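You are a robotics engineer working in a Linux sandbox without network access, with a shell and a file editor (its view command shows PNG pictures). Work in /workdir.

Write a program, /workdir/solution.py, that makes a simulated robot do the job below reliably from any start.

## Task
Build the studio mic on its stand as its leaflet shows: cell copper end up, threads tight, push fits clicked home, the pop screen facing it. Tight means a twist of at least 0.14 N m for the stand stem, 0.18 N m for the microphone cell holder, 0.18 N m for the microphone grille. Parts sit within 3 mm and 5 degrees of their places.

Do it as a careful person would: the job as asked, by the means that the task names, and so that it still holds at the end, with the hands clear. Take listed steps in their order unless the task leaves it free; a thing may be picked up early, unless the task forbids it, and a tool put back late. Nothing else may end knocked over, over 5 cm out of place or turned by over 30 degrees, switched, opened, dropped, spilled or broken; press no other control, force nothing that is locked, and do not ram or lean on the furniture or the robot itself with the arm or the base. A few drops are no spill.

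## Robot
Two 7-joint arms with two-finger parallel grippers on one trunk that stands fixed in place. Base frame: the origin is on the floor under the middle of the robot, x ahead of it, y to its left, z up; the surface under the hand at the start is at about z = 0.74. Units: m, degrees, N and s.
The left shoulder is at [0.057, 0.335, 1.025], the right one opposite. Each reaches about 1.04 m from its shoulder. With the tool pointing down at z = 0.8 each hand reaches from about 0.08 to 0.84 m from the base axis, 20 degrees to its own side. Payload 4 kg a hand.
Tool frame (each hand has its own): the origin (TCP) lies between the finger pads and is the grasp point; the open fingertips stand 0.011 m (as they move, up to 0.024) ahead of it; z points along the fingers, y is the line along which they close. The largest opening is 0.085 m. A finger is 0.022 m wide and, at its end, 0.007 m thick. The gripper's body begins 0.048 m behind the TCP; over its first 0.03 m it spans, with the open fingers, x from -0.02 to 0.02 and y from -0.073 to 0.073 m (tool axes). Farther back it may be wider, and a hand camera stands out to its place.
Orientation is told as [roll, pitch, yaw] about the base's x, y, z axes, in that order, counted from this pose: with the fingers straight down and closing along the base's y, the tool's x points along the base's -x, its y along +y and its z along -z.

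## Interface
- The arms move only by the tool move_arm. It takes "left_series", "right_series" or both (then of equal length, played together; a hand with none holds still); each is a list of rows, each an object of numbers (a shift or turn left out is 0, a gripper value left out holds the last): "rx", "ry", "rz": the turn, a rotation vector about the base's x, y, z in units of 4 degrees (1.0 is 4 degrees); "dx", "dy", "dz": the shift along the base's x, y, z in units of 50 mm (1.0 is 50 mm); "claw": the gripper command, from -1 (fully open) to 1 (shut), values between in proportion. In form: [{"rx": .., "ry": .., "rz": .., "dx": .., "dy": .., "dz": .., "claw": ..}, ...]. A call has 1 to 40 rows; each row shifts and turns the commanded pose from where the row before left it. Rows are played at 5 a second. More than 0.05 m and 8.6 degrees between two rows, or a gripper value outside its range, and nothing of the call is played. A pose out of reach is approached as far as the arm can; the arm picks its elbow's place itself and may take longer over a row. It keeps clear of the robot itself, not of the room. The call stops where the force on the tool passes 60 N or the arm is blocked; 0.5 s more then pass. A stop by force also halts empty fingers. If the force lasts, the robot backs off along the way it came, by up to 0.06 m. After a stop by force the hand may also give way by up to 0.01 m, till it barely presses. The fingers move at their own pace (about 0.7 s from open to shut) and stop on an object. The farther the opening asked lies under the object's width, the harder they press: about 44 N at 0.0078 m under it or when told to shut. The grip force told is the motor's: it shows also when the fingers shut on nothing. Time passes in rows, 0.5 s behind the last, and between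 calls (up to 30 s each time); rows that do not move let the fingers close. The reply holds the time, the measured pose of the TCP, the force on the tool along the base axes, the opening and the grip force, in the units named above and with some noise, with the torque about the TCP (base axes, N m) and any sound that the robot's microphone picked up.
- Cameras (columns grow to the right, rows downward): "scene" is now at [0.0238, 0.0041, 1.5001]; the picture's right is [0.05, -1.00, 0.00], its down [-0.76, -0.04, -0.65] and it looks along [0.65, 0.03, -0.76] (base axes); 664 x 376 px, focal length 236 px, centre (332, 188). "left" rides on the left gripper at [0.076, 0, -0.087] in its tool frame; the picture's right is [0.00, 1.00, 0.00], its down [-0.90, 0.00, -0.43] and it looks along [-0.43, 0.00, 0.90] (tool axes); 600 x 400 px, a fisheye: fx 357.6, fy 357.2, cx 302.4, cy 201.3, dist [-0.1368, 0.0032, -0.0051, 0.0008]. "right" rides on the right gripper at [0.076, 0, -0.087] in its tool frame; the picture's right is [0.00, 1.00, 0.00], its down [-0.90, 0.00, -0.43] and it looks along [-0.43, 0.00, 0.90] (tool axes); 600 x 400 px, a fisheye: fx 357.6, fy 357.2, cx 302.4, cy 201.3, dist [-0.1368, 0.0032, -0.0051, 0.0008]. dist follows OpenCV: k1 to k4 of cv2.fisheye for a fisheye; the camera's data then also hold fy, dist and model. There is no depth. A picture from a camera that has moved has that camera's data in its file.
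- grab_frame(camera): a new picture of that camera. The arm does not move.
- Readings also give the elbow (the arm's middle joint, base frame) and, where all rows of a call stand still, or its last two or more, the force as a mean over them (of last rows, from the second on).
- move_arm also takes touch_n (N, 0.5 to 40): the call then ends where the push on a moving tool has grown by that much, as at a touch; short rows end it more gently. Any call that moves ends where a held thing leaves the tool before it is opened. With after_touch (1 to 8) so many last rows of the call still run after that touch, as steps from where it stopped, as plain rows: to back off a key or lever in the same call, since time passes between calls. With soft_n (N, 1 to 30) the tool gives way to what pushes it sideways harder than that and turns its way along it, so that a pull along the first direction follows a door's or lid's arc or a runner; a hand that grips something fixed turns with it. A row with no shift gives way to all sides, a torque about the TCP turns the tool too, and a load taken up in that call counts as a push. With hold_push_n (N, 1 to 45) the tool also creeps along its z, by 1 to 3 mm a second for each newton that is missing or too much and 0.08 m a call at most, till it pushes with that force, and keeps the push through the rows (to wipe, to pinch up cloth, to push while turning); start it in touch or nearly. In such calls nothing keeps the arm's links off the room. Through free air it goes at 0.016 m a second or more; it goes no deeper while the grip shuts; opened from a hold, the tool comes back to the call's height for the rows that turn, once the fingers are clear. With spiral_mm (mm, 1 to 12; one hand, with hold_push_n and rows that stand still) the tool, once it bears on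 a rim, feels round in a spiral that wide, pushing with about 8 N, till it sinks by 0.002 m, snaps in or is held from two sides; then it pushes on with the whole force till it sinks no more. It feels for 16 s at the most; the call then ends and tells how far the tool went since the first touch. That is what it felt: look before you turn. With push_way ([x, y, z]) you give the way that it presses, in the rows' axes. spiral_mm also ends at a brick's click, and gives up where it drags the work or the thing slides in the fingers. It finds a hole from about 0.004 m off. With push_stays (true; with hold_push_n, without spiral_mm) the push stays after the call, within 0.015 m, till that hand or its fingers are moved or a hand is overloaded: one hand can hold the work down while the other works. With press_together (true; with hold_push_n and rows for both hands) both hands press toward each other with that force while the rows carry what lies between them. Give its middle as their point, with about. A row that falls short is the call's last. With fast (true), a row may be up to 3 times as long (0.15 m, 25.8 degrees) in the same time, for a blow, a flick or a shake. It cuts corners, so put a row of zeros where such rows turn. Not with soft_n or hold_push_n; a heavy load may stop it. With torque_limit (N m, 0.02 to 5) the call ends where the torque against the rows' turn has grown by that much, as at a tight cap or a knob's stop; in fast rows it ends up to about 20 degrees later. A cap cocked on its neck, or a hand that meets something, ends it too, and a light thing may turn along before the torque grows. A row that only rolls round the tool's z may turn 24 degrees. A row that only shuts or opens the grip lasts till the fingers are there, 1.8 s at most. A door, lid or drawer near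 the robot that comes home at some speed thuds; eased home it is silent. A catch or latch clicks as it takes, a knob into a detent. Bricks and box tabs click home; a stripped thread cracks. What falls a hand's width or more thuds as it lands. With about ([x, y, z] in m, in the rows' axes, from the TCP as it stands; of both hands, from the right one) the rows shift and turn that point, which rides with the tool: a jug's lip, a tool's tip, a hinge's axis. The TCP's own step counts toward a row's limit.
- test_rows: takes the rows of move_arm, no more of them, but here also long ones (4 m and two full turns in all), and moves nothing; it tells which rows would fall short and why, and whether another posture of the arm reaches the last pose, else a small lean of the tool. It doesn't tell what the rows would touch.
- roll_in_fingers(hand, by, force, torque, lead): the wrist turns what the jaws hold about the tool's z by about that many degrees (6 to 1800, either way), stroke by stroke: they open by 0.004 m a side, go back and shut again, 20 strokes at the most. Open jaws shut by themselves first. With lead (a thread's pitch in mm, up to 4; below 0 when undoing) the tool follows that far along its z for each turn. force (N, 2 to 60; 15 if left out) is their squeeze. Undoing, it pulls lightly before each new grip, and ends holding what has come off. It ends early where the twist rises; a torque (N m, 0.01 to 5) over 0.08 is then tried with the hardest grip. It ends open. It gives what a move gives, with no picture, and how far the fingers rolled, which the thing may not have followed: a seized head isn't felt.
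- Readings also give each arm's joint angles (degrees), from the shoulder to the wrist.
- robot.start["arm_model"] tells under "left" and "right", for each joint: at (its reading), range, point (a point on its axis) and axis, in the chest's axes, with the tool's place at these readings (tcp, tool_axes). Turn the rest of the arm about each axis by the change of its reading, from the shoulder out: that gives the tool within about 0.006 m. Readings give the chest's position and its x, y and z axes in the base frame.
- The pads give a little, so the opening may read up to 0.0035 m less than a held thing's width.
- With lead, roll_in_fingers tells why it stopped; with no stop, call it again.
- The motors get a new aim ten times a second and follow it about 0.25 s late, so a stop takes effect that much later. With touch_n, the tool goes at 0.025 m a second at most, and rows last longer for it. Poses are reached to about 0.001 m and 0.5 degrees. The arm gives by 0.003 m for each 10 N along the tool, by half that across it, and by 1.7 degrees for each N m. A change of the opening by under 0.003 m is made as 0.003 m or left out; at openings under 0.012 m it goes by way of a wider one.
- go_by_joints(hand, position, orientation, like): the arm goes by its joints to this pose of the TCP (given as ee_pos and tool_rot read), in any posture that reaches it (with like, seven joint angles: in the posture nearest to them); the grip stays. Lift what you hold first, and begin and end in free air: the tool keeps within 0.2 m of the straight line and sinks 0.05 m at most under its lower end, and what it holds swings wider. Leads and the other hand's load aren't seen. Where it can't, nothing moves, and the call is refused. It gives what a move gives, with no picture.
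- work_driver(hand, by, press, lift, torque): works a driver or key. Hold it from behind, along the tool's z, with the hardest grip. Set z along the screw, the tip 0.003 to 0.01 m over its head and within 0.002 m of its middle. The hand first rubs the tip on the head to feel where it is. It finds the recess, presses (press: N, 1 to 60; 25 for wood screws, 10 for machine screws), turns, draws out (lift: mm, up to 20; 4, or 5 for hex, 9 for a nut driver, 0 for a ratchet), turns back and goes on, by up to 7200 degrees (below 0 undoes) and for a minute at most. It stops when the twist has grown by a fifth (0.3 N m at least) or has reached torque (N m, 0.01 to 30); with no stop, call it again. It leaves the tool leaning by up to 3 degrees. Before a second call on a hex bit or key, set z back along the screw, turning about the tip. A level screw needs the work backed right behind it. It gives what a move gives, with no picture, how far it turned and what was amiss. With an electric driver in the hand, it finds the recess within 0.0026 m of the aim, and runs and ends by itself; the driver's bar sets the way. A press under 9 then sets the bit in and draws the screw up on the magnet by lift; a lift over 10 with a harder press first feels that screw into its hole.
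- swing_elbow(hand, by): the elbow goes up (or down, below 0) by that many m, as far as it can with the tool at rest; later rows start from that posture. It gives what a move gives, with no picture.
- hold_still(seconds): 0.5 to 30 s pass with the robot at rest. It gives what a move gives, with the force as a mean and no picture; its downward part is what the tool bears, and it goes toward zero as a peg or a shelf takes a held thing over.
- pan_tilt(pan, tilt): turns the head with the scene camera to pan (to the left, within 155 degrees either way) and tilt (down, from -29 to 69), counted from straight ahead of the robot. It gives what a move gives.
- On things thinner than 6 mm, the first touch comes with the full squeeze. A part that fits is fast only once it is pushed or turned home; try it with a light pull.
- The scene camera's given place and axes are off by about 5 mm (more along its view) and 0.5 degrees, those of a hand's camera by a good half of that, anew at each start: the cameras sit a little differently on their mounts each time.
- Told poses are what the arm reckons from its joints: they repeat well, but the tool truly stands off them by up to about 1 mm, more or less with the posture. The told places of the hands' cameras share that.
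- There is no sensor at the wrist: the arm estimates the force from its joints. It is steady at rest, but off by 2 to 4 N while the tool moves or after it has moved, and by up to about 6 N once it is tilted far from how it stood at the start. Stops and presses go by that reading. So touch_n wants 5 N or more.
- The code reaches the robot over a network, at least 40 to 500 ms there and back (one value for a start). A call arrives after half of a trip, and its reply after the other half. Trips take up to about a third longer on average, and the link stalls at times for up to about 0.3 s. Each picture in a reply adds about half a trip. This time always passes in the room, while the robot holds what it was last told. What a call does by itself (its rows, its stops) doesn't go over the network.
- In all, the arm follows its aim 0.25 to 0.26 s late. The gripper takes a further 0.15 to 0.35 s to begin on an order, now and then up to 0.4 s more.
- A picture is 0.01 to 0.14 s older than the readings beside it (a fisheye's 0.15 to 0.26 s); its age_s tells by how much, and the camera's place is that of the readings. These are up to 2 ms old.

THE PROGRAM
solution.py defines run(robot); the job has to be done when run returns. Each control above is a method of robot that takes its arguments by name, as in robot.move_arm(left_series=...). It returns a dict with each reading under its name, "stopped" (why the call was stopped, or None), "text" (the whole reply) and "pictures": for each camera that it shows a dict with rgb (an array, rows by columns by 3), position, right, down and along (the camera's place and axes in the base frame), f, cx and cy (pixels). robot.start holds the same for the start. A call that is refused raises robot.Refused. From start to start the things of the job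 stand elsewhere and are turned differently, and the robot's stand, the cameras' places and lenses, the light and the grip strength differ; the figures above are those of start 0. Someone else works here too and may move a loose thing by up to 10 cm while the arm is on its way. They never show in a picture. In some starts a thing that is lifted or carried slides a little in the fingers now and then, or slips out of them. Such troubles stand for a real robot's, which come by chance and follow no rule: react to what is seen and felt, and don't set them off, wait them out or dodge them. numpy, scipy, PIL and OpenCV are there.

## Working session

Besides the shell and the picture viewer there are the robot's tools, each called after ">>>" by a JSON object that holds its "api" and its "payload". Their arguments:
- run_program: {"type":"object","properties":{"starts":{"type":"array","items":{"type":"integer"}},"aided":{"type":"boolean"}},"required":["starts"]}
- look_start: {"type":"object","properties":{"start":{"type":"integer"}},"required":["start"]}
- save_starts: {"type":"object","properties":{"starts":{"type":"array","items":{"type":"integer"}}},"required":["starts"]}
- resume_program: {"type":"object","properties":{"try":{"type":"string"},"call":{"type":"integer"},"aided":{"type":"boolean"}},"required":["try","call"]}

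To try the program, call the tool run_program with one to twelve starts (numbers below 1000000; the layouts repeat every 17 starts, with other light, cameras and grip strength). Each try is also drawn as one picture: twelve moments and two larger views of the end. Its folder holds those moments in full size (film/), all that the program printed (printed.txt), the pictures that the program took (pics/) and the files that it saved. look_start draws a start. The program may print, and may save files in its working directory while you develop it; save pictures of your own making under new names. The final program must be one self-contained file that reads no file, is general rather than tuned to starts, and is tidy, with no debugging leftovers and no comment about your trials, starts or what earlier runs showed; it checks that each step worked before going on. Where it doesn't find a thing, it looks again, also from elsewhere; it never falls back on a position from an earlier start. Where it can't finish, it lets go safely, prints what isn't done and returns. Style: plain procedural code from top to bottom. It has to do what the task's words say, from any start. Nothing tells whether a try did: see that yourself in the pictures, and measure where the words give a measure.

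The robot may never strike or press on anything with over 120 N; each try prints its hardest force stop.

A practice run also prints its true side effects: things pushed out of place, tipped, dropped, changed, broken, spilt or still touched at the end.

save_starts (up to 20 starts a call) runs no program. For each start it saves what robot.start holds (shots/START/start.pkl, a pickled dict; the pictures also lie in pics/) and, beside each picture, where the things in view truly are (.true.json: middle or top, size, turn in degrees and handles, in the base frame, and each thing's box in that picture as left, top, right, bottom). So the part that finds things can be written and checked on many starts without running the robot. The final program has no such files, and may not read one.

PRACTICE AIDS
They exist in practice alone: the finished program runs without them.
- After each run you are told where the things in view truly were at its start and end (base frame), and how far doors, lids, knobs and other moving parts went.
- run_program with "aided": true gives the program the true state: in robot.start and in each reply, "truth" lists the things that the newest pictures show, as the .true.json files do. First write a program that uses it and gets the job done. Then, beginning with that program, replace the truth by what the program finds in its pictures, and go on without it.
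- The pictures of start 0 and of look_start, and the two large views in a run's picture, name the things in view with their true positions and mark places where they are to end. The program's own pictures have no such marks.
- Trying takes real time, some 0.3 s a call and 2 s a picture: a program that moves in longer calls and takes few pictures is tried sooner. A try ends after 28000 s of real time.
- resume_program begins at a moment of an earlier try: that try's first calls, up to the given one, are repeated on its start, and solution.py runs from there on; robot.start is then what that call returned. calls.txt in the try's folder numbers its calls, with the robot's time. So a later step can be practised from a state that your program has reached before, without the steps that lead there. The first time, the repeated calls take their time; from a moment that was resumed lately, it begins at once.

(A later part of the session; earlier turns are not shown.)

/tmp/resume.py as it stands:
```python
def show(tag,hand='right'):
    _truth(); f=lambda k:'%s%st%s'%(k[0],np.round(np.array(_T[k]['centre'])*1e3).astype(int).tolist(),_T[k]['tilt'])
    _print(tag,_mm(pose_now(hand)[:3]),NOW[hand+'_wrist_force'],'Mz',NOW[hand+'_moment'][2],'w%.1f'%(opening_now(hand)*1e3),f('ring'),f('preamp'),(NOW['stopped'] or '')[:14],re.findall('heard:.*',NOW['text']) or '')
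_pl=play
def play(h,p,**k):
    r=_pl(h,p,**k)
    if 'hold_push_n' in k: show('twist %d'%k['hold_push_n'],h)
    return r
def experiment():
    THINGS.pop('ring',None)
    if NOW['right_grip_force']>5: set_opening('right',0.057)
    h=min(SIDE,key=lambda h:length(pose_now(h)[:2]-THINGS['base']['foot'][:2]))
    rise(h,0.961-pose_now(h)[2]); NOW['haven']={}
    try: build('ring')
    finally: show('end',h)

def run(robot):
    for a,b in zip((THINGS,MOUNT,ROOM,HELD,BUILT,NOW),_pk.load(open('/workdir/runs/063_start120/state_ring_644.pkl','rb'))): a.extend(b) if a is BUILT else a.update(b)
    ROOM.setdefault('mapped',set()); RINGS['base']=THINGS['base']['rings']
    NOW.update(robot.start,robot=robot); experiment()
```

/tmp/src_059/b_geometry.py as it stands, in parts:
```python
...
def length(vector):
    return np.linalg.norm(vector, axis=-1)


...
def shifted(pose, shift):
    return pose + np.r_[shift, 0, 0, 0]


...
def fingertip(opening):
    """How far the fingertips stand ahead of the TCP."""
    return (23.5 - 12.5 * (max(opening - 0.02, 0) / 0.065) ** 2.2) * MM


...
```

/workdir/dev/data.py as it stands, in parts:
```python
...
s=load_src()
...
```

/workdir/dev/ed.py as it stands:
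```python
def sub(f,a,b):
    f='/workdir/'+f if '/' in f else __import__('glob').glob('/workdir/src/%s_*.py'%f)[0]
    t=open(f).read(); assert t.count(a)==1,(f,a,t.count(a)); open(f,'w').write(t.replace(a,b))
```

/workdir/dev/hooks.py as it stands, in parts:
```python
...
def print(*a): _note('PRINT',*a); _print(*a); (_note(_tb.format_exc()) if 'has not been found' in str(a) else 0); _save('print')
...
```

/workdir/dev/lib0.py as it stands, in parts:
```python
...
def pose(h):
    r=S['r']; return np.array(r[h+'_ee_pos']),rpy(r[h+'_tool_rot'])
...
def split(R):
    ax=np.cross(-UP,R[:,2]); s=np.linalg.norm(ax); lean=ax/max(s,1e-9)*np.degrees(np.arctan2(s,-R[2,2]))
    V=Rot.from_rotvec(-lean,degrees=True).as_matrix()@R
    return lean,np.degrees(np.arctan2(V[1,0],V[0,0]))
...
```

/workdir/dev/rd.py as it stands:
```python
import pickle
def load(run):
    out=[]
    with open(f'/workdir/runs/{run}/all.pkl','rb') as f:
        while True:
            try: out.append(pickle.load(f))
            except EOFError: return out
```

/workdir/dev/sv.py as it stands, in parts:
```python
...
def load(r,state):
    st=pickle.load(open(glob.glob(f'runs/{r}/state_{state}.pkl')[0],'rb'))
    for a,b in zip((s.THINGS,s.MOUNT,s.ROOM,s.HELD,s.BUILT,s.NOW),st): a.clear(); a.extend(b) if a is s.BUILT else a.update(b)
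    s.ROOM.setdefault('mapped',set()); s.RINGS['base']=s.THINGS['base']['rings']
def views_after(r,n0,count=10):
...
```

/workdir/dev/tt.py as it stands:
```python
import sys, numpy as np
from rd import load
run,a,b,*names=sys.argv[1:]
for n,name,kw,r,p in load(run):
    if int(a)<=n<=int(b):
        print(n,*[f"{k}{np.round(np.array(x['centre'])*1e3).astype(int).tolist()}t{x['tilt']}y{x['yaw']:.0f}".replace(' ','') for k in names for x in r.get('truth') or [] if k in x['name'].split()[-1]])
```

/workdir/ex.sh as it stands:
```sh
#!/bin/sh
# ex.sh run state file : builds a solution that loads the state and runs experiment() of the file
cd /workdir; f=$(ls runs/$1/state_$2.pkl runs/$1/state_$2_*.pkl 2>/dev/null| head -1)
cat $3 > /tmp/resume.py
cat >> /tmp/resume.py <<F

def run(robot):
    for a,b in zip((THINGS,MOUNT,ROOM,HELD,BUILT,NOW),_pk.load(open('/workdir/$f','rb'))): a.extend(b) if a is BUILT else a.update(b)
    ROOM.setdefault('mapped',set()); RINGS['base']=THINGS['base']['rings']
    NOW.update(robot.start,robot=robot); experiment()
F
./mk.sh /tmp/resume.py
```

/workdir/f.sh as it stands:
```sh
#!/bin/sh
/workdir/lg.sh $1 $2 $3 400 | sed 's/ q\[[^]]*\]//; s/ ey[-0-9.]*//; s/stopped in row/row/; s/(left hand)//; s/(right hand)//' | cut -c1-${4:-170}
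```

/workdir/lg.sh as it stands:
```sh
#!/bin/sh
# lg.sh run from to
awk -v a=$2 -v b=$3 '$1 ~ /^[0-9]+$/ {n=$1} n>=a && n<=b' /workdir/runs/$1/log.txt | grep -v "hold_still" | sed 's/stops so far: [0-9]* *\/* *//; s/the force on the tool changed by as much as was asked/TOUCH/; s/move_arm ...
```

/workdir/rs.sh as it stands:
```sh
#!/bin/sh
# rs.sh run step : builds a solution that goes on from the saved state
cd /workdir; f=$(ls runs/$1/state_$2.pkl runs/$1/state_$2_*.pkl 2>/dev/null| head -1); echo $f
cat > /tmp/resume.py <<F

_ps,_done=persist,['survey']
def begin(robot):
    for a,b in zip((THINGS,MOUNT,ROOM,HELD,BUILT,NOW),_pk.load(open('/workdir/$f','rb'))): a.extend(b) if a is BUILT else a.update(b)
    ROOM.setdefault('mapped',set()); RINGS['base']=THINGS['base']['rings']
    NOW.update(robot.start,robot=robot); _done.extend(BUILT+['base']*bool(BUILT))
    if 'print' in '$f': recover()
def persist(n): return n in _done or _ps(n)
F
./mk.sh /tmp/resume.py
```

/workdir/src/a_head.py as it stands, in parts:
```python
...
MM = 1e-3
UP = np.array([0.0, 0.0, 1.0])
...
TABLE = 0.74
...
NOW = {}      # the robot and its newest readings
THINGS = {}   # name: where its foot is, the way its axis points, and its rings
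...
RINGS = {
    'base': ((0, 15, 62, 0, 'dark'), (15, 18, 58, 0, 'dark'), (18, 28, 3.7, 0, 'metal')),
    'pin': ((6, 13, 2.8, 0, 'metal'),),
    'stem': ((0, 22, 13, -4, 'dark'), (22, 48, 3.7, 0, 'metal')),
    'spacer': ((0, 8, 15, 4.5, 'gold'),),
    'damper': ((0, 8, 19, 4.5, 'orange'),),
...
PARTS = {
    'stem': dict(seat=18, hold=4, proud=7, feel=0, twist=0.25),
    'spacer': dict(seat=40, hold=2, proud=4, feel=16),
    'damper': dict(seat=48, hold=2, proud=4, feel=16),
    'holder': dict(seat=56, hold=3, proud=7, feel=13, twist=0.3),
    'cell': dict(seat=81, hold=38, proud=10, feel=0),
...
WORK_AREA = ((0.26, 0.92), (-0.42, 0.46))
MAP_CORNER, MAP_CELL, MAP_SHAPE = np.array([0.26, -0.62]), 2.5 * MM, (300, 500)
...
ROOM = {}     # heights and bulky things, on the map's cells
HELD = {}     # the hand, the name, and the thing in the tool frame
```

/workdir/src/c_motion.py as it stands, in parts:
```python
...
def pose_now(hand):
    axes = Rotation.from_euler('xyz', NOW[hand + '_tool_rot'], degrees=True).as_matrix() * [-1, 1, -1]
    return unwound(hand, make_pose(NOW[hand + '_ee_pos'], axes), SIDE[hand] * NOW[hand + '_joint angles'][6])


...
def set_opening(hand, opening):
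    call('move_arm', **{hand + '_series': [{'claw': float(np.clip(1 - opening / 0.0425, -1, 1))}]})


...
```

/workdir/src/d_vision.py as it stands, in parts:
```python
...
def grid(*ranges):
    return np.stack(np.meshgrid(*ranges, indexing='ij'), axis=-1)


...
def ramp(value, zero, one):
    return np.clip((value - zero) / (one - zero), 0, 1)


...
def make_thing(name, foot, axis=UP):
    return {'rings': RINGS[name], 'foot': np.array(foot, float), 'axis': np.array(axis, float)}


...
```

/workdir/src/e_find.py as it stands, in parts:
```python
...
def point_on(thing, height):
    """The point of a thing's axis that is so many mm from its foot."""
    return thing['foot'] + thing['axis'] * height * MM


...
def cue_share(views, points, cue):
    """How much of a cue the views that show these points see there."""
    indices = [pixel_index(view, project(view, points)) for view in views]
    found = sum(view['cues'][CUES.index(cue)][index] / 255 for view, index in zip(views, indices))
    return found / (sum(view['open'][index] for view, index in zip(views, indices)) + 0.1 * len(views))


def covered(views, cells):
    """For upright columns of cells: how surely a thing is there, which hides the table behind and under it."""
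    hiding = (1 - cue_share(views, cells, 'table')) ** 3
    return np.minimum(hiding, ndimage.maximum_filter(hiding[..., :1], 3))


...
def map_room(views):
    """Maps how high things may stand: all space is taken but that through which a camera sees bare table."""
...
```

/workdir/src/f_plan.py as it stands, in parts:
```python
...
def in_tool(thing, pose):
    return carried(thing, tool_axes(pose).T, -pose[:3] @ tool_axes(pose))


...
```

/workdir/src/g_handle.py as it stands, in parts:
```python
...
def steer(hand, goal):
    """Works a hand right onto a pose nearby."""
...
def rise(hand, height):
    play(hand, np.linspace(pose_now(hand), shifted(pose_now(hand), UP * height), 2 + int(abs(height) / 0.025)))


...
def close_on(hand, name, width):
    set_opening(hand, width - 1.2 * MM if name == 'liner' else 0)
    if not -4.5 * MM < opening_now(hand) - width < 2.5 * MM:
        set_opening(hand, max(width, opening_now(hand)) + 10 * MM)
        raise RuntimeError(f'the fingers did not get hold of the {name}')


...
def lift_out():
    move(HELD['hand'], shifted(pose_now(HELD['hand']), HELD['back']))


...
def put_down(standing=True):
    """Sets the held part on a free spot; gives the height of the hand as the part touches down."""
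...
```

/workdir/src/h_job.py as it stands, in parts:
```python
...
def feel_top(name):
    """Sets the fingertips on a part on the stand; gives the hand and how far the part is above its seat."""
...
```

```bash
cd /workdir && ./f.sh 067_start120 34 60 140 | sed 's/ r\[[^]]*,/ y[/'; grep -h -A36 "^def find(" src/*.py
```

```text
34 1350.4 left=12 hold_push_n=8 p[0.6131,0.0186,0.9173] y[120.9] F[-1.3,5.2,7.5] Mz0.21 w0.0429
35 1351.1 left=1 p[0.6131,0.0186,0.9173] y[120.5] F[-0.9,5.2,4.6] Mz0.21 w0.0429
36 1352.7 left=1 p[0.613,0.0185,0.9173] y[120.6] F[0.1,1.9,0.2] Mz0.13 w0.0551
37 1354.1 left=4 p[0.6104,0.0167,0.9139] y[150.5] F[-0.4,1.3,0.1] Mz-0.02 w0.0551
38 1354.9 left=1 p[0.6116,0.0188,0.9169] y[150.3] F[-0.8,1.5,0.4] Mz-0.04 w0.0551
39 1355.6 left=1 p[0.6116,0.0174,0.9171] y[150.3] F[-0.6,1.4,0.0] Mz0.03 w0.0551
40 1356.4 left=1 p[0.6118,0.0176,0.9173] y[150.3] F[-0.4,1.4,-0.1] Mz0.03 w0.0551
41 1357.2 left=1 p[0.6118,0.0175,0.9173] y[150.3] F[-0.5,1.5,-0.1] Mz0.03 w0.0551
42 1359.0 left=1 p[0.612,0.0189,0.9189] y[150.3] F[-0.1,1.9,2.7] Mz-0.02 w0.0437
43 1362.1 left=12 hold_push_n=10 p[0.6124,0.0185,0.9186] y[120.7] F[-3.5,3.1,10.1] Mz0.12 w0.0437
44 1362.9 left=1 p[0.612,0.0185,0.9186] y[120.6] F[-1.5,2.7,6.1] Mz0.04 w0.0437
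45 1364.5 left=1 p[0.612,0.0185,0.9185] y[120.6] F[-1.4,1.3,-0.3] Mz0.01 w0.0547
46 1365.8 left=4 p[0.6118,0.0178,0.9151] y[150.5] F[0.4,0.4,1.0] Mz0.09 w0.0547
47 1367.5 left=1 p[0.612,0.0181,0.9153] y[150.4] F[-0.2,1.1,1.3] Mz0.08 w0.0429
48 1370.5 left=12 hold_push_n=12 p[0.612,0.018,0.915] y[120.6] F[-4.6,2.9,10.4] Mz0.14 w0.0429
49 1371.2 left=1 p[0.6119,0.018,0.915] y[120.6] F[-2.5,1.7,6.7] Mz0.06 w0.0429
50 1372.8 left=1 p[0.6118,0.018,0.915] y[120.6] F[-0.9,-0.2,-0.2] Mz0.08 w0.0555
51 1374.2 left=4 p[0.6121,0.0183,0.9101] y[150.6] F[-0.5,1.9,0.6] Mz0.1 w0.0555
52 1375.0 left=1 p[0.612,0.0184,0.9146] y[150.5] F[-0.8,0.2,0.2] Mz0.0 w0.0555
53 1375.9 left=1 p[0.6122,0.0173,0.9151] y[150.5] F[0.0,0.0,0.1] Mz0.02 w0.0555
54 1376.7 left=1 p[0.6121,0.0182,0.915] y[150.5] F[-0.1,0.4,0.7] Mz0.07 w0.0555
55 1377.4 left=1 p[0.6108,0.0179,0.915] y[150.4] F[0.2,0.8,0.1] Mz0.02 w0.0555
56 1379.1 left=1 p[0.6109,0.018,0.9154] y[150.5] F[0.0,0.8,0.0] Mz0.03 w0.0429
57 1382.3 left=12 hold_push_n=14 p[0.6109,0.0182,0.9152] y[120.7] F[-4.8,4.3,12.5] Mz0.17 w0.0433
58 1383.0 left=1 p[0.6109,0.0182,0.9152] y[120.7] F[-3.8,3.8,7.6] Mz0.02 w0.0433
59 1384.8 left=1 p[0.6108,0.0182,0.9151] y[120.7] F[-0.6,0.7,-0.2] Mz0.02 w0.0555
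60 1386.2 left=4 p[0.6116,0.0178,0.9086] y[150.4] F[-0.7,0.0,-0.1] Mz0.02 w0.0555
def find(name, views, thorough=False):
    """Looks for a thing in these views and notes its place; tells whether it is there.

    A part that is not plain to see is left to the thorough search, for which the others should be known.
    """
    best, needed = {'likeness': 0}, SURE if thorough or name not in PARTS else PLAIN
    for guesses in itertools.chain(at_rest(name, views), astray(name, views) if thorough else ()):
        best = most_like([best, *guesses])[0]
        if best['likeness'] > 0.72:
            break
    if best['likeness'] > needed:
        THINGS[name] = best
    return best['likeness'] > needed


def find_pin(views, near=0.0, spread=180):
    """The base's pin for the pop screen, which is on a circle round the stud, at about this bearing; or None."""
    base = THINGS['base']
    centre, best = base['foot'] + UP * PLATE, {'likeness': 0}
    for angle in near + np.arange(-spread, spread + 1, 4):
        pin = make_thing('pin', centre + towards(angle) * PIN_CIRCLE)
        ends = np.array([point_on(pin, 3), point_on(pin, 13)])
        unhidden = [view for view in views if not hidden_by(base, view['position'], ends, -3).any()]
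        showing = best_views(unhidden, centre, 5)
        best = most_like([best, dict(scan(pin, showing, 2 * FLAT), views=showing)])[0]
    if best['likeness'] < 0.25:
        return None
    fit([best], best.pop('views'), STANDING, (3, 2, 1.5))
    return best


def disc_of(screen):
    return make_thing('disc', screen['foot'] + screen['axis'] * DISC_HEIGHT, screen['face'])


def screen_of(disc, axis):
    return dict(make_thing('screen', disc['foot'] - axis * DISC_HEIGHT, axis), face=disc['axis'])
```

```bash
cd /workdir && awk '/^def at_rest/,/^def find\(/' src/e_find.py | head -80
```

```text
def at_rest(name, views):
    """Guesses at a thing that rests on the table or on the base, site by site."""
    for site in itertools.islice(sites(name, [without_known(view) for view in views]), 12):
        near = best_views(views, site + UP * 20 * MM, 5)
        guesses = []
        for slope in LOOKS[name][1]:
            postures = [resting(name, site, slope, heading) for heading in range(0, 1 if abs(slope) == 90 else 360, 12)]
            guesses += most_like([scan(thing, near[:3], 14 * FLAT) for thing in postures], 2)
        yield [judged(name, thing, near, STANDING) for thing in guesses if thing['likeness'] > 0.3]


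def astray(name, views):
    """Guesses at a part in any posture, wherever one of its colours shows: it may have fallen against something."""
    cells = grid(*[np.arange(a, b, 6 * MM) for a, b in WORK_AREA], TABLE + np.arange(6, 72, 6) * MM)
    rest = [without_known(view) for view in views]
    free = covered(rest, cells) * ~ROOM['bulky'][map_index(cells)]
    for gap in (5 * MM, 30 * MM):
        free[cv2.dilate(ROOM['heights'], round_brush(gap))[map_index(cells)] > 0] *= 0.3
    dark, off_base = cue_share(rest, cells, 'dark'), length((cells - THINGS['base']['foot']) * FLAT) > 66 * MM
    slopes = range(-90 * (len(RINGS[name]) > 1 or name == 'liner'), 91, 18)
    axes = [towards(heading) * np.cos(slope) + UP * np.sin(slope) for slope in np.radians(slopes)
            for heading in np.linspace(0, 360, int(20 * np.cos(slope)) + 1, endpoint=False)]
    heights = {ring[4]: np.mean(ring[:2]) for ring in sorted(RINGS[name], key=lambda ring: ring[1] - ring[0])}
    strengths = {colour: ndimage.gaussian_filter(free * (dark * off_base if colour == 'dark' else
                                                         cue_share(rest, cells, colour) * (1 - dark) ** 2), 0.8)
                 for colour in heights}
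    for _, (colour, strength) in itertools.product(range(4), strengths.items()):
        site = cells.reshape(-1, 3)[strength.argmax()]
        strength[length((cells - site) * FLAT) < 25 * MM] = 0
        near = best_views(views, site, 5)
        postures = [make_thing(name, site - axis * heights[colour] * MM, axis) for axis in axes]
        guesses = [scan(thing, near[:3], (10, 10, 10)) for thing in postures]
        yield [judged(name, thing, near, LOOSE) for thing in most_like(guesses, 6) if thing['likeness'] > 0.3]


def find(name, views, thorough=False):
```

```bash
cd /workdir && PYTHONPATH=dev python3 - <<'EOF'
from ed import sub
sub('g', "rise(hand, NOW[hand + '_wrist_force'][2] * 0.3 * MM)", "rise(hand, max(NOW[hand + '_wrist_force'][2] - 1, 0) * 0.8 * MM)")
sub('h', '''def try_sleeve():''', '''def take_ring_off(hand):
    """A ring that has fallen onto the stand hangs askew there, so it goes back to the table first."""
    ring = make_thing('ring', point_on(THINGS['base'], PARTS['ring']['seat'] + 16))
    set_opening(hand, RING_WIDTH + 18 * MM)
    steer(hand, np.r_[ring['foot'] + UP * (fingertip(RING_WIDTH) - 2 * MM), pose_now(hand)[3:]])
    del THINGS['ring']
    close_on(hand, 'ring', RING_WIDTH)
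    HELD.update(hand=hand, name='ring', width=RING_WIDTH, thing=in_tool(ring, pose_now(hand)), back=UP * 0.06)
    lift_out()
    put_down()


def try_sleeve():''')
sub('h', '''    width, pose = 2 * RINGS['ring'][0][2] * MM, shifted(pose_now(hand), -UP * 7 * MM)
    home = pose[2] - proud
    set_opening(hand, width + 12 * MM)''', '''    pose = shifted(pose_now(hand), -UP * 7 * MM)
    home = pose[2] - proud
    set_opening(hand, RING_WIDTH + 12 * MM)''')
sub('h', "close_on(hand, 'ring', width)", "close_on(hand, 'ring', RING_WIDTH)")
sub('h', "        set_opening(hand, width + 12 * MM)", "        set_opening(hand, RING_WIDTH + 12 * MM)")
sub('h', '''        rise(feel_top(name)[0], 0.04)
''', '''        hand, proud = feel_top(name)
        if name == 'ring' and proud > 1.5 * MM and not NOW.get('ring set on'):
            take_ring_off(hand)
        else:
            rise(hand, 0.04)
''')
sub('a', "PIN_CIRCLE = 46 * MM\n", "PIN_CIRCLE = 46 * MM\nRING_WIDTH = 43 * MM\n")
EOF
grep -n "WORK_AREA\|MAP_CORNER\|MAP_SHAPE" src/*.py | cut -c1-150; grep -h -A34 "^def free_spot" src/*.py; grep -h -A42 "^def map_index" src/*.py
```

```text
src/a_head.py:92:WORK_AREA = ((0.26, 0.92), (-0.42, 0.46))
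src/a_head.py:93:MAP_CORNER, MAP_CELL, MAP_SHAPE = np.array([0.26, -0.62]), 2.5 * MM, (300, 500)
src/e_find.py:90:    columns = grid(*[np.arange(a, b, 5 * MM) for a, b in WORK_AREA], TABLE + np.array([6, 18, 30, 42]) * MM)
src/e_find.py:144:    cells = grid(*[np.arange(a, b, 6 * MM) for a, b in WORK_AREA], TABLE + np.arange(6, 72, 6) * MM)
src/e_find.py:228:    index = np.rint((points[..., :2] - MAP_CORNER) / MAP_CELL).astype(int)
src/e_find.py:229:    return np.clip(index[..., 0], 0, MAP_SHAPE[0] - 1), np.clip(index[..., 1], 0, MAP_SHAPE[1] - 1)
src/e_find.py:233:    x, y = (corner + np.arange(count) * MAP_CELL for corner, count in zip(MAP_CORNER, MAP_SHAPE))
src/h_job.py:383:    ROOM.update(heights=np.zeros(MAP_SHAPE, np.float32), bulky=np.zeros(MAP_SHAPE, bool),
src/h_job.py:384:                kept=np.zeros(MAP_SHAPE, bool), wall=0.7)
def free_spot(name, hand, held, width, standing, near):
    """The best way to set a held part down where both hands reach: standing, or lying so that it can be stood up."""
    slant = np.degrees(np.arctan2(held['axis'][0], -held['axis'][2]))
    lean = slant if standing else slant - 90 * np.sign(slant)
    free = (obstacles()[-1]['heights'] <= TABLE + MM) & ~ROOM['kept']
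    room = cv2.distanceTransform(free.astype(np.uint8), cv2.DIST_L2, 5) * MAP_CELL
    spots = box_points([(0.3, 0.62), (-0.22, 0.16), (TABLE, TABLE)], 0.025)
    spots = spots[(room[map_index(spots)] > 0.04) & np.all([length(spots - at) < 0.72 for at in SHOULDER.values()], 0)]
    crowding = ramp(room[map_index(spots)], 0.075, 0.04)
    costs = 4 * length(spots - near) + 2.5 * crowding + 2 * ramp(spots[:, 1], 0.06, 0.16)
    body, part, options = hand_body(width, held)[0], np.vstack(load_points(held)), []
    for heading in range(0, 360, 15):
        pose = np.r_[0, 0, 0, towards(heading - 90)[:2] * lean, heading]
        axes = tool_axes(pose)
        lowest = max((body @ axes[2]).min(), (part @ axes[2]).min() - 1.5 * MM)
        offset = -middle(placed(held, pose)) * FLAT + UP * (0.1 * MM - lowest)
        turning = abs(wrap(heading - pose_now(hand)[5])) / 200 - (not standing) * (axes @ held['axis'])[0]
        options += [dict(hand=hand, pose=shifted(pose, spot + offset), opening=width + 22 * MM, cost=cost + turning)
                    for spot, cost in zip(spots, costs)]

    def can_stand_up(option):
        return easiest(grips(name, placed(held, option['pose']), {55: 0}), ())

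    handy = not standing and easiest(sorted(options, key=lambda option: option['cost'])[:600:2], (), held, can_stand_up)
    return handy or easiest(options, (), held)
def map_index(points):
    index = np.rint((points[..., :2] - MAP_CORNER) / MAP_CELL).astype(int)
    return np.clip(index[..., 0], 0, MAP_SHAPE[0] - 1), np.clip(index[..., 1], 0, MAP_SHAPE[1] - 1)


def map_cells():
    x, y = (corner + np.arange(count) * MAP_CELL for corner, count in zip(MAP_CORNER, MAP_SHAPE))
    return grid(x, y, [TABLE])[:, :, 0]


def round_brush(radius):
    return cv2.getStructuringElement(cv2.MORPH_ELLIPSE, (2 * round(radius / MAP_CELL) + 1,) * 2)


def map_room(views):
    """Maps how high things may stand: all space is taken but that through which a camera sees bare table."""
    bare = []
    for view in views:
        table = cv2.medianBlur(view['cues'][CUES.index('table')], 5) // 128
        _, patches, sizes, _ = cv2.connectedComponentsWithStats(table)
        bare.append((table > 0) & (sizes[patches, cv2.CC_STAT_AREA] > 1500))
    cells = map_cells()[::2, ::2]
    heights, taken = np.zeros(cells.shape[:2], np.float32), np.ones(cells.shape[:2], bool)
    for height in np.arange(0, 0.3, 0.01):
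        indices = [pixel_index(view, project(view, cells[taken] + UP * height)) for view in views]
        showing = sum(view['open'][index] for view, index in zip(views, indices))
        taken[taken] = sum(mask[index] for mask, index in zip(bare, indices)) < 1 + (showing > 3) * (height == 0)
        heights[taken] = height + 0.01
    heights[taken] = 1
    # The leaflets lean back, which cannot be seen against the table.
    rows = np.arange(len(cells))[:, None]
    last_bare = np.maximum.accumulate(np.where(heights == 0, rows, -1))
    paper = (cv2.blur(cue_share(views, cells, 'metal'), (15, 15)) > 0.15) & (last_bare >= 0)
    paper &= cv2.dilate(cv2.erode(heights, np.ones((11, 23))), np.ones((15, 25))) > 0
    heights[paper] = np.minimum((rows - last_bare) * 2 * MAP_CELL * 2.6, np.minimum(heights, 0.28))[paper]
    heights = cv2.dilate(heights.repeat(2, 0).repeat(2, 1), np.ones((2, 2)), anchor=(0, 0))
    walled = (np.median(heights[40:180], axis=0) > 0.5) & (map_cells()[0, :, 1] > 0.35)
    ROOM['wall'] = map_cells()[0, walled, 1].min(initial=0.7)
    ROOM['bulky'] = cv2.dilate(cv2.erode(heights, round_brush(0.033)), round_brush(0.036)) > 0
    ROOM.update(heights=heights, mapped=set(PARTS))


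def unmap(name):
```

```bash
cd /workdir && PYTHONPATH=dev python3 - <<'EOF'
from ed import sub
sub('h', " and not NOW.get('ring set on')", "")
EOF
cat dev/sv.py; ls runs | grep -E "^0(59|61|63|44|43)" | tr '\n' ' '
```

```text
"""sv.py run state first_call : repeats the survey that follows a saved state"""
import sys,time; sys.path.insert(0,'dev')
from data import *
def load(r,state):
    st=pickle.load(open(glob.glob(f'runs/{r}/state_{state}.pkl')[0],'rb'))
    for a,b in zip((s.THINGS,s.MOUNT,s.ROOM,s.HELD,s.BUILT,s.NOW),st): a.clear(); a.extend(b) if a is s.BUILT else a.update(b)
    s.ROOM.setdefault('mapped',set()); s.RINGS['base']=s.THINGS['base']['rings']
def views_after(r,n0,count=10):
    now={};T={};V=[]
    for n,name,kw,rd,p in records('runs/'+r):
        now.update(rd); addtruth(T,rd)
        if n>n0 and p and name=='grab_frame':
            (c,pic),=p.items()
            if abs(now[c+'_ee_pos'][2]-1.03)>.004:
                if V: break
                continue
            pic['rgb']=cv2.imread('runs/%s/c%04d.png'%(r,n))[:,:,::-1]; s.NOW.update(now); V.append(dict(s.make_view(c,pic),n=n,pic=pic['rgb']))
            if len(V)==count: break
    return V,T
def zooms(V,point,things,half=40,Z=3,k=4):
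    ims=[]
    for v in s.best_views(V,point,k):
        c=s.project(v,point[None])[0].astype(int); im=cv2.getRectSubPix(np.ascontiguousarray(v['pic'][:,:,::-1]),(2*half+1,)*2,tuple(map(float,c))); im=cv2.resize(cv2.normalize(im,None,0,255,cv2.NORM_MINMAX),None,fx=Z,fy=Z,interpolation=cv2.INTER_CUBIC)
        for th in things:
            for p in s.outline(th,v)[1]: cv2.circle(im,tuple(((p-c+half+.5)*Z).astype(int).tolist()),0,(0,255,0),-1)
        ims.append(im)
    return np.hstack(ims+[ims[0]*0]*(k-len(ims)))
if __name__=='__main__':
    r,state,name=sys.argv[1:4]; load(r,state); V,T=views_after(r,int(state.split('_')[-1])); s.tour=lambda:V
    t=time.time(); s.survey(); print(len(V),'%.0fs'%(time.time()-t),T[name]['centre'],T[name]['tilt'],T[name]['yaw'])
    ns=[n for n in ([name,'disc'] if name=='screen' else [name]) if n in s.THINGS]
    for n in ns: th=s.THINGS[n]; print(n,np.round(s.middle(th)*1e3),th['axis'],s.likeness(th,s.best_views(V,s.middle(th),5)))
    cv2.imwrite('v/%s.png'%(sys.argv+['a'])[4],zooms(V,np.array(T[name]['centre']),[s.THINGS[n] for n in ns],*((130,1) if name=='screen' else (40,3))))
043_start52 043_start55 043_start57 043_start58 044_start59 044_start61 044_start63 044_start64 044_start65 044_start67 059_start102 059_start104 059_start105 059_start107 059_start110 059_start113 061_start120 061_start123 063_start120 063_start123 063_start131 063_start132 
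```

```bash
cd /workdir && cat > /tmp/edge.py <<'EOF'
import sys; sys.path.insert(0,'dev')
from sv import *
for r in '043_start52 043_start55 043_start57 044_start59 044_start61 044_start63 044_start65 059_start102 059_start104 059_start107 063_start131 063_start132'.split():
    load(r,'base_*'); V,T=views_after(r,0)
    xs=np.arange(0.08,0.3,0.02); P=s.grid(xs,np.arange(-0.3,0.3,0.02),[s.TABLE])[:,:,0]
    print(r,np.round(s.cue_share(V,P,'table').mean(1),1),np.round(np.mean(s.covered(V,P),1),1)[3::2])
print(xs)
EOF
python3 /tmp/edge.py; grep -h -A26 "^def covered" src/*.py
```

```text
043_start52 [0.  0.  0.  0.  0.  0.  0.8 0.8 0.8 0.8 0.8] [1. 1. 0. 0.]
043_start55 [0.  0.  0.  0.  0.  0.  0.8 0.8 0.8 0.8 0.8] [1. 1. 0. 0.]
043_start57 [0.  0.  0.  0.  0.  0.  0.6 0.8 0.8 0.8 0.8] [1. 1. 0. 0.]
044_start59 [0.  0.  0.  0.  0.  0.  0.  0.  0.  0.8 0.8] [1. 1. 1. 0.]
044_start61 [0.  0.  0.  0.  0.  0.  0.5 0.8 0.8 0.8 0.8] [1. 1. 0. 0.]
044_start63 [0.  0.  0.  0.  0.  0.  0.8 0.8 0.8 0.8 0.8] [1. 1. 0. 0.]
044_start65 [0.  0.  0.  0.  0.  0.  0.8 0.8 0.8 0.8 0.8] [1. 1. 0. 0.]
059_start102 [0.  0.  0.  0.  0.  0.  0.  0.  0.  0.8 0.8] [1. 1. 1. 0.]
059_start104 [0.  0.  0.  0.  0.  0.  0.8 0.8 0.8 0.8 0.8] [1. 1. 0. 0.]
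059_start107 [0.  0.  0.  0.  0.  0.  0.7 0.8 0.8 0.8 0.8] [1. 1. 0. 0.]
063_start131 [0.  0.  0.  0.  0.  0.  0.7 0.8 0.8 0.8 0.8] [1. 1. 0. 0.]
063_start132 [0.  0.  0.  0.  0.  0.  0.8 0.8 0.8 0.8 0.8] [1. 1. 0. 0.]
[0.08 0.1  0.12 0.14 0.16 0.18 0.2  0.22 0.24 0.26 0.28]
def covered(views, cells):
    """For upright columns of cells: how surely a thing is there, which hides the table behind and under it."""
    hiding = (1 - cue_share(views, cells, 'table')) ** 3
    return np.minimum(hiding, ndimage.maximum_filter(hiding[..., :1], 3))


def without_known(view):
    """The view with everything blanked out that is known, but for the base's plate."""
    mask = view['open'].astype(np.uint8)
    for name, thing in THINGS.items():
        for ring in thing['rings'][2 * (name == 'base'):]:
            blank(mask, view, solid_points(dict(thing, rings=[ring]), 5), 2)
    return dict(view, open=mask > 0, cues=view['cues'] * mask)


def sites(name, views):
    """The places that show most of a thing's colour, with table round them."""
    columns = grid(*[np.arange(a, b, 5 * MM) for a, b in WORK_AREA], TABLE + np.array([6, 18, 30, 42]) * MM)
    cells, colour = columns[:, :, 0] * FLAT + UP * TABLE, LOOKS[name][0]
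    radius = max(ring[2] for ring in RINGS[name] if ring[4] == colour)
    strength = cue_share(views, columns, colour) * covered(views, columns)
    strength = cv2.GaussianBlur(strength, (0, 0), 1 if name == 'disc' else radius / 9).max(2)
    strength *= ramp(cv2.GaussianBlur(cue_share(views, cells, 'table'), (0, 0), 6 + radius / 10), -0.05, 0.7)
    if name == 'disc':
        strength *= cue_share(views, cells + UP * 175 * MM, colour) ** 3
    if name != 'base':
        strength[ROOM['bulky'][map_index(cells)]] = 0
```

```bash
cd /workdir && PYTHONPATH=dev python3 - <<'EOF'
from ed import sub
sub('e', "5 * MM) for a, b in WORK_AREA]", "5 * MM) for a, b in ROOM['area']]")
sub('e', "6 * MM) for a, b in WORK_AREA]", "6 * MM) for a, b in ROOM['area']]")
sub('e', "    ROOM.update(heights=heights, mapped=set(PARTS))\n", """    front = grid(np.arange(0.16, WORK_AREA[0][0], 5 * MM), np.arange(-0.3, 0.3, 0.02), [TABLE])[:, :, 0]
    edge = front[cue_share(views, front, 'table').mean(1) > 0.6, 0, 0].min(initial=WORK_AREA[0][0])
    ROOM.update(heights=heights, mapped=set(PARTS), area=((edge, WORK_AREA[0][1]), WORK_AREA[1]))
""")
sub('h', "kept=np.zeros(MAP_SHAPE, bool), wall=0.7)", "kept=np.zeros(MAP_SHAPE, bool), wall=0.7, area=WORK_AREA)")
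sub('f', "    costs = 4 * length(spots - near) + 2.5 * crowding + 2 * ramp(spots[:, 1], 0.06, 0.16)\n",
 "    outlying = 2 * ramp(spots[:, 1], 0.06, 0.16) + 0.7 * ramp(spots[:, 0], 0.37, 0.3)\n    costs = 4 * length(spots - near) + 2.5 * crowding + outlying\n")
EOF
sed -i "s/ROOM.setdefault('mapped',set());/ROOM.setdefault('mapped',set()); ROOM.setdefault('area',((0.2,0.92),WORK_AREA[1]));/" ex.sh rs.sh
sed -i "s/s.ROOM.setdefault('mapped',set());/s.ROOM.setdefault('mapped',set()); s.ROOM.setdefault('area',((0.2,0.92),s.WORK_AREA[1]));/" dev/sv.py
cat > /tmp/edge.py <<'EOF'
import sys; sys.path.insert(0,'dev')
from sv import *
for r in '043_start57 044_start59 044_start61 059_start102 063_start132'.split():
    load(r,'base_*'); V,T=views_after(r,0); s.map_room(V); print(r,s.ROOM['area'][0])
EOF
./rs.sh 063_start132 print_103 && python3 /tmp/edge.py && python3 dev/sv.py 063_start132 print_103 stem
```

```text
runs/063_start132/state_print_103.pkl
043_start57 (np.float64(0.20000000000000004), 0.92)
044_start59 (np.float64(0.2500000000000001), 0.92)
044_start61 (np.float64(0.20500000000000004), 0.92)
059_start102 (np.float64(0.2500000000000001), 0.92)
063_start132 (np.float64(0.20000000000000004), 0.92)
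10 2s [0.234, 0.035, 0.764] 0 26.0
stem [234.  35. 764.] [-0.  0.  1.] [0.87]
```

>>> {"api": "resume_program", "payload": {"try": "063_start132", "call": 103, "aided": true}}

```text
start 132: the program ran to its end; ended at 4803 s after 1348 calls; force stops 0; side effects: none; picture: runs/068_start132/film.png
truly, at the start (base frame, m): microphone stand base middle [0.618, 0.021, 0.755], turned -94.0 degrees; brass spacer middle [0.384, 0.22, 0.744], turned 0.0 degrees; orange rubber damper middle [0.591, -0.244, 0.744], turned 159.0 degrees; copper-topped cell middle [0.546, -0.076, 0.765], turned 127.0 degrees; red trim ring middle [0.76, 0.306, 0.744], turned 31.0 degrees; yellow foam liner middle [0.701, -0.145, 0.754], turned -69.0 degrees; stand stem middle [0.55, -0.135, 0.753], turned -170.0 degrees; microphone cell holder middle [0.462, -0.041, 0.761], turned -40.0 degrees; blue microphone sleeve middle [0.396, -0.181, 0.761], turned -133.0 degrees; microphone preamplifier middle [0.536, 0.214, 0.759], turned 153.0 degrees; microphone capsule middle [0.718, -0.03, 0.751], turned 156.0 degrees; microphone grille middle [0.623, -0.119, 0.763], turned -118.0 degrees; pop screen middle [0.658, 0.204, 0.855], turned -100.0 degrees; brass thumb nut middle [0.595, -0.463, 0.895], turned -90.0 degrees; peg board middle [0.654, 0.179, 0.754], turned -100.0 degrees
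truly, at the end (base frame, m): microphone stand base middle [0.608, 0.014, 0.755], turned -95.0 degrees; orange rubber damper middle [0.609, 0.015, 0.792], turned -160.0 degrees; red trim ring middle [0.608, 0.014, 0.892], turned -18.0 degrees; stand stem middle [0.608, 0.014, 0.782], turned -6.0 degrees; microphone cell holder middle [0.608, 0.014, 0.826], turned 134.0 degrees; blue microphone sleeve middle [0.608, 0.014, 0.847], turned -9.0 degrees; microphone preamplifier middle [0.608, 0.014, 0.895], turned -166.0 degrees; microphone grille middle [0.608, 0.014, 0.92], turned -120.0 degrees; pop screen middle [0.658, 0.204, 0.855], turned -100.0 degrees; brass thumb nut middle [0.595, -0.463, 0.895], turned -90.0 degrees; valve guard middle [0.595, -0.56, 0.881], turned -90.0 degrees; valve middle [0.595, -0.51, 0.828], turned -90.0 degrees; valve middle [0.595, -0.56, 0.828], turned -90.0 degrees; brass thumb nut middle [0.595, -0.657, 0.895], turned -90.0 degrees; valve middle [0.595, -0.61, 0.828], turned -90.0 degrees; valve amplifier volume knob middle [0.55, -0.648, 0.767], turned to 0.0 degrees (shut -135.0, open 135.0)
truly, parts that move: valve amplifier volume knob turns from -135 (shut) to 135 (open) degrees: 0 at the start, 0 to 0 on the way, 0 at the end
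the preamp sinks 6.1 mm into the sleeve
the preamp sinks 4.7 mm into the sleeve
grille: the grille does not come tight
grille: the grille does not come tight
grille: the grille does not come tight
grille: the grille does not come tight
grille: the grille does not come tight
grille: the grille does not come tight
not fitted: grille, screen
```

```bash
cd /workdir; sed -n '/STEP sleeve/,$p' runs/068_start132/notes.txt | egrep " top | in |STEP|PRINT" | head -30 | cut -c1-50 | tr '\n' ';'; echo; grep -E "heard" runs/068_start132/log.txt | awk '{printf "%s ", $1; sub(/.*heard/,""); print substr($0,1,20)}' | tr '\n' ';'; n=$(grep -m1 "top ring" runs/068_start132/notes.txt | cut -d' ' -f1); m=$(grep -m1 "STEP liner" runs/068_start132/notes.txt | cut -d' ' -f1); ./f.sh 068_start132 $n $m 150 | sed 's/ r\[[^]]*,/ y[/' | egrep "hold_push|#"; cd dev; python3 tt.py 068_start132 $((n-100)) $((m+130)) ring preamp sleeve grille | awk '{k=$2 $3 $4; gsub(/t[0-9]*y-?[0-9]*/,"",k); gsub(/\[[0-9]*,[0-9]*,/,"",k); if(k!=p) print; p=k}' | head -40
```

```text
309 1042 STEP sleeve;377 1162 in preamp [0.1,-0.2,60.1];386 1179 PRINT the preamp sinks 6.1 mm into the sl;489 1362 in preamp [0.2,-0.7,61.4];497 1378 PRINT the preamp sinks 4.7 mm into the sl;529 1441 in sleeve [-0.1,-0.0,75.6];534 1451 top sleeve -0.6 LOOSE;540 1465 top sleeve -1.7 ;541 1466 STEP preamp;584 1540 in preamp [-0.1,0.2,135.9];589 1550 top preamp -0.3 LOOSE;599 1585 top preamp -1.6 ;600 1586 STEP capsule;663 1700 in capsule [0.1,-0.1,165.9];668 1709 top capsule -0.7 LOOSE;677 1738 top capsule -2.0 ;678 1739 STEP ring;711 1803 in ring [-0.2,-0.5,163.2];716 1814 top ring 15.2 ;768 1915 top ring -1.2 ;769 1917 STEP liner;798 1970 in liner [-0.2,-0.4,165.2];803 1980 top liner -4.4 ;804 1981 STEP grille;840 2042 in grille [0.0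,-0.4,157.2];847 2356 PRINT grille: the grille does not come ti;1009 2649 in grille [-0.3,0.0,149.6];1016 2964 PRINT grille: the grille does not come t;1086 3400 PRINT grille: the grille does not come t;1154 3834 PRINT grille: the grille does not come t;
536 : snap / stopped in ;595 : snap / stopped in ;673 : snap / stopped in ;841 : pop / fingers roll;# top ring 15.2 
720 1822.5 left=12 hold_push_n=6 p[0.6093,0.0133,0.9259] y[120.1] F[0.3,2.2,5.7] Mz0.29 w0.0425
725 1832.8 left=12 hold_push_n=8 p[0.6094,0.0129,0.9249] y[120.2] F[-1.1,1.8,7.8] Mz0.19 w0.0428
730 1843.2 left=12 hold_push_n=10 p[0.6097,0.0128,0.9233] y[120.3] F[-1.9,2.0,8.6] Mz0.17 w0.0428
739 1858.0 left=12 hold_push_n=12 p[0.6096,0.0133,0.9205] y[120.3] F[-2.5,2.9,12.0] Mz0.25 w0.0425
744 1869.8 left=12 hold_push_n=14 p[0.6098,0.0125,0.9143] y[120.2] F[-3.4,3.8,11.9] Mz0.26 w0.0428
753 1884.9 left=12 hold_push_n=16 p[0.6095,0.0131,0.9115] y[120.2] F[-3.9,2.1,15.5] Mz0.11 w0.0428
762 1901.2 left=12 hold_push_n=18 p[0.6098,0.0125,0.9108] y[120.0] F[-4.7,4.0,17.3] Mz0.14 w0.0422
# top ring -1.2 
# STEP liner
# take liner right [0.0, -0.0, 20.0] c2.1
616 ring[760,306,744]t0y31 preamp[608,14,893]t0y142 sleeve[608,14,847]t0y41 grille[623,-119,763]t0y-118
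701 ring[758,305,824]t0y32 preamp[608,14,893]t0y142 sleeve[608,14,847]t0y41 grille[623,-119,763]t0y-118
702 ring[759,306,848]t0y2 preamp[608,14,893]t0y142 sleeve[608,14,847]t0y41 grille[623,-119,763]t0y-118
703 ring[640,8,968]t1y2 preamp[608,14,893]t0y142 sleeve[608,14,847]t0y41 grille[623,-119,763]t0y-118
704 ring[607,13,969]t0y2 preamp[608,14,893]t0y142 sleeve[608,14,847]t0y41 grille[623,-119,763]t0y-118
707 ring[608,14,947]t0y2 preamp[608,14,893]t0y142 sleeve[608,14,847]t0y41 grille[623,-119,763]t0y-118
708 ring[609,13,940]t0y2 preamp[608,14,893]t0y142 sleeve[608,14,847]t0y41 grille[623,-119,763]t0y-118
709 ring[609,14,936]t0y2 preamp[608,14,893]t0y142 sleeve[608,14,847]t0y41 grille[623,-119,763]t0y-118
710 ring[609,14,933]t0y2 preamp[608,14,893]t0y142 sleeve[608,14,847]t0y41 grille[623,-119,763]t0y-118
711 ring[609,13,907]t0y2 preamp[608,14,893]t0y142 sleeve[608,14,847]t0y41 grille[623,-119,763]t0y-118
720 ring[609,14,906]t0y-28 preamp[609,14,893]t0y124 sleeve[608,14,847]t0y34 grille[623,-119,763]t0y-118
725 ring[609,14,905]t0y-58 preamp[609,14,893]t0y100 sleeve[609,14,847]t0y25 grille[623,-119,763]t0y-118
730 ring[609,14,903]t0y-87 preamp[609,14,893]t0y80 sleeve[609,14,847]t0y17 grille[623,-119,763]t0y-118
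739 ring[609,13,899]t1y-117 preamp[609,14,893]t0y64 sleeve[609,14,847]t0y12 grille[623,-119,763]t0y-118
740 ring[609,14,899]t0y-117 preamp[609,14,894]t0y63 sleeve[609,14,847]t0y12 grille[623,-119,763]t0y-118
741 ring[609,14,899]t0y-117 preamp[608,14,893]t0y63 sleeve[608,14,847]t0y12 grille[623,-119,763]t0y-118
744 ring[609,13,893]t0y-147 preamp[609,14,893]t0y51 sleeve[609,14,847]t0y8 grille[623,-119,763]t0y-118
753 ring[609,14,890]t0y-177 preamp[609,14,893]t0y30 sleeve[609,14,847]t0y-1 grille[623,-119,763]t0y-118
754 ring[608,14,891]t0y-177 preamp[608,14,894]t0y30 sleeve[608,14,847]t0y-1 grille[623,-119,763]t0y-118
755 ring[608,14,891]t0y-177 preamp[608,14,893]t0y30 sleeve[608,14,847]t0y-1 grille[623,-119,763]t0y-118
762 ring[609,13,890]t0y154 preamp[609,14,893]t0y6 sleeve[609,14,847]t0y-9 grille[623,-119,763]t0y-118
764 ring[609,13,891]t0y154 preamp[608,14,893]t0y6 sleeve[608,14,847]t0y-9 grille[623,-119,763]t0y-118
841 ring[609,14,890]t1y150 preamp[608,14,893]t0y3 sleeve[608,14,847]t0y-9 grille[608,14,919]t0y-161
842 ring[608,14,892]t0y64 preamp[609,14,895]t0y-84 sleeve[608,14,847]t0y-9 grille[609,14,920]t0y73
```

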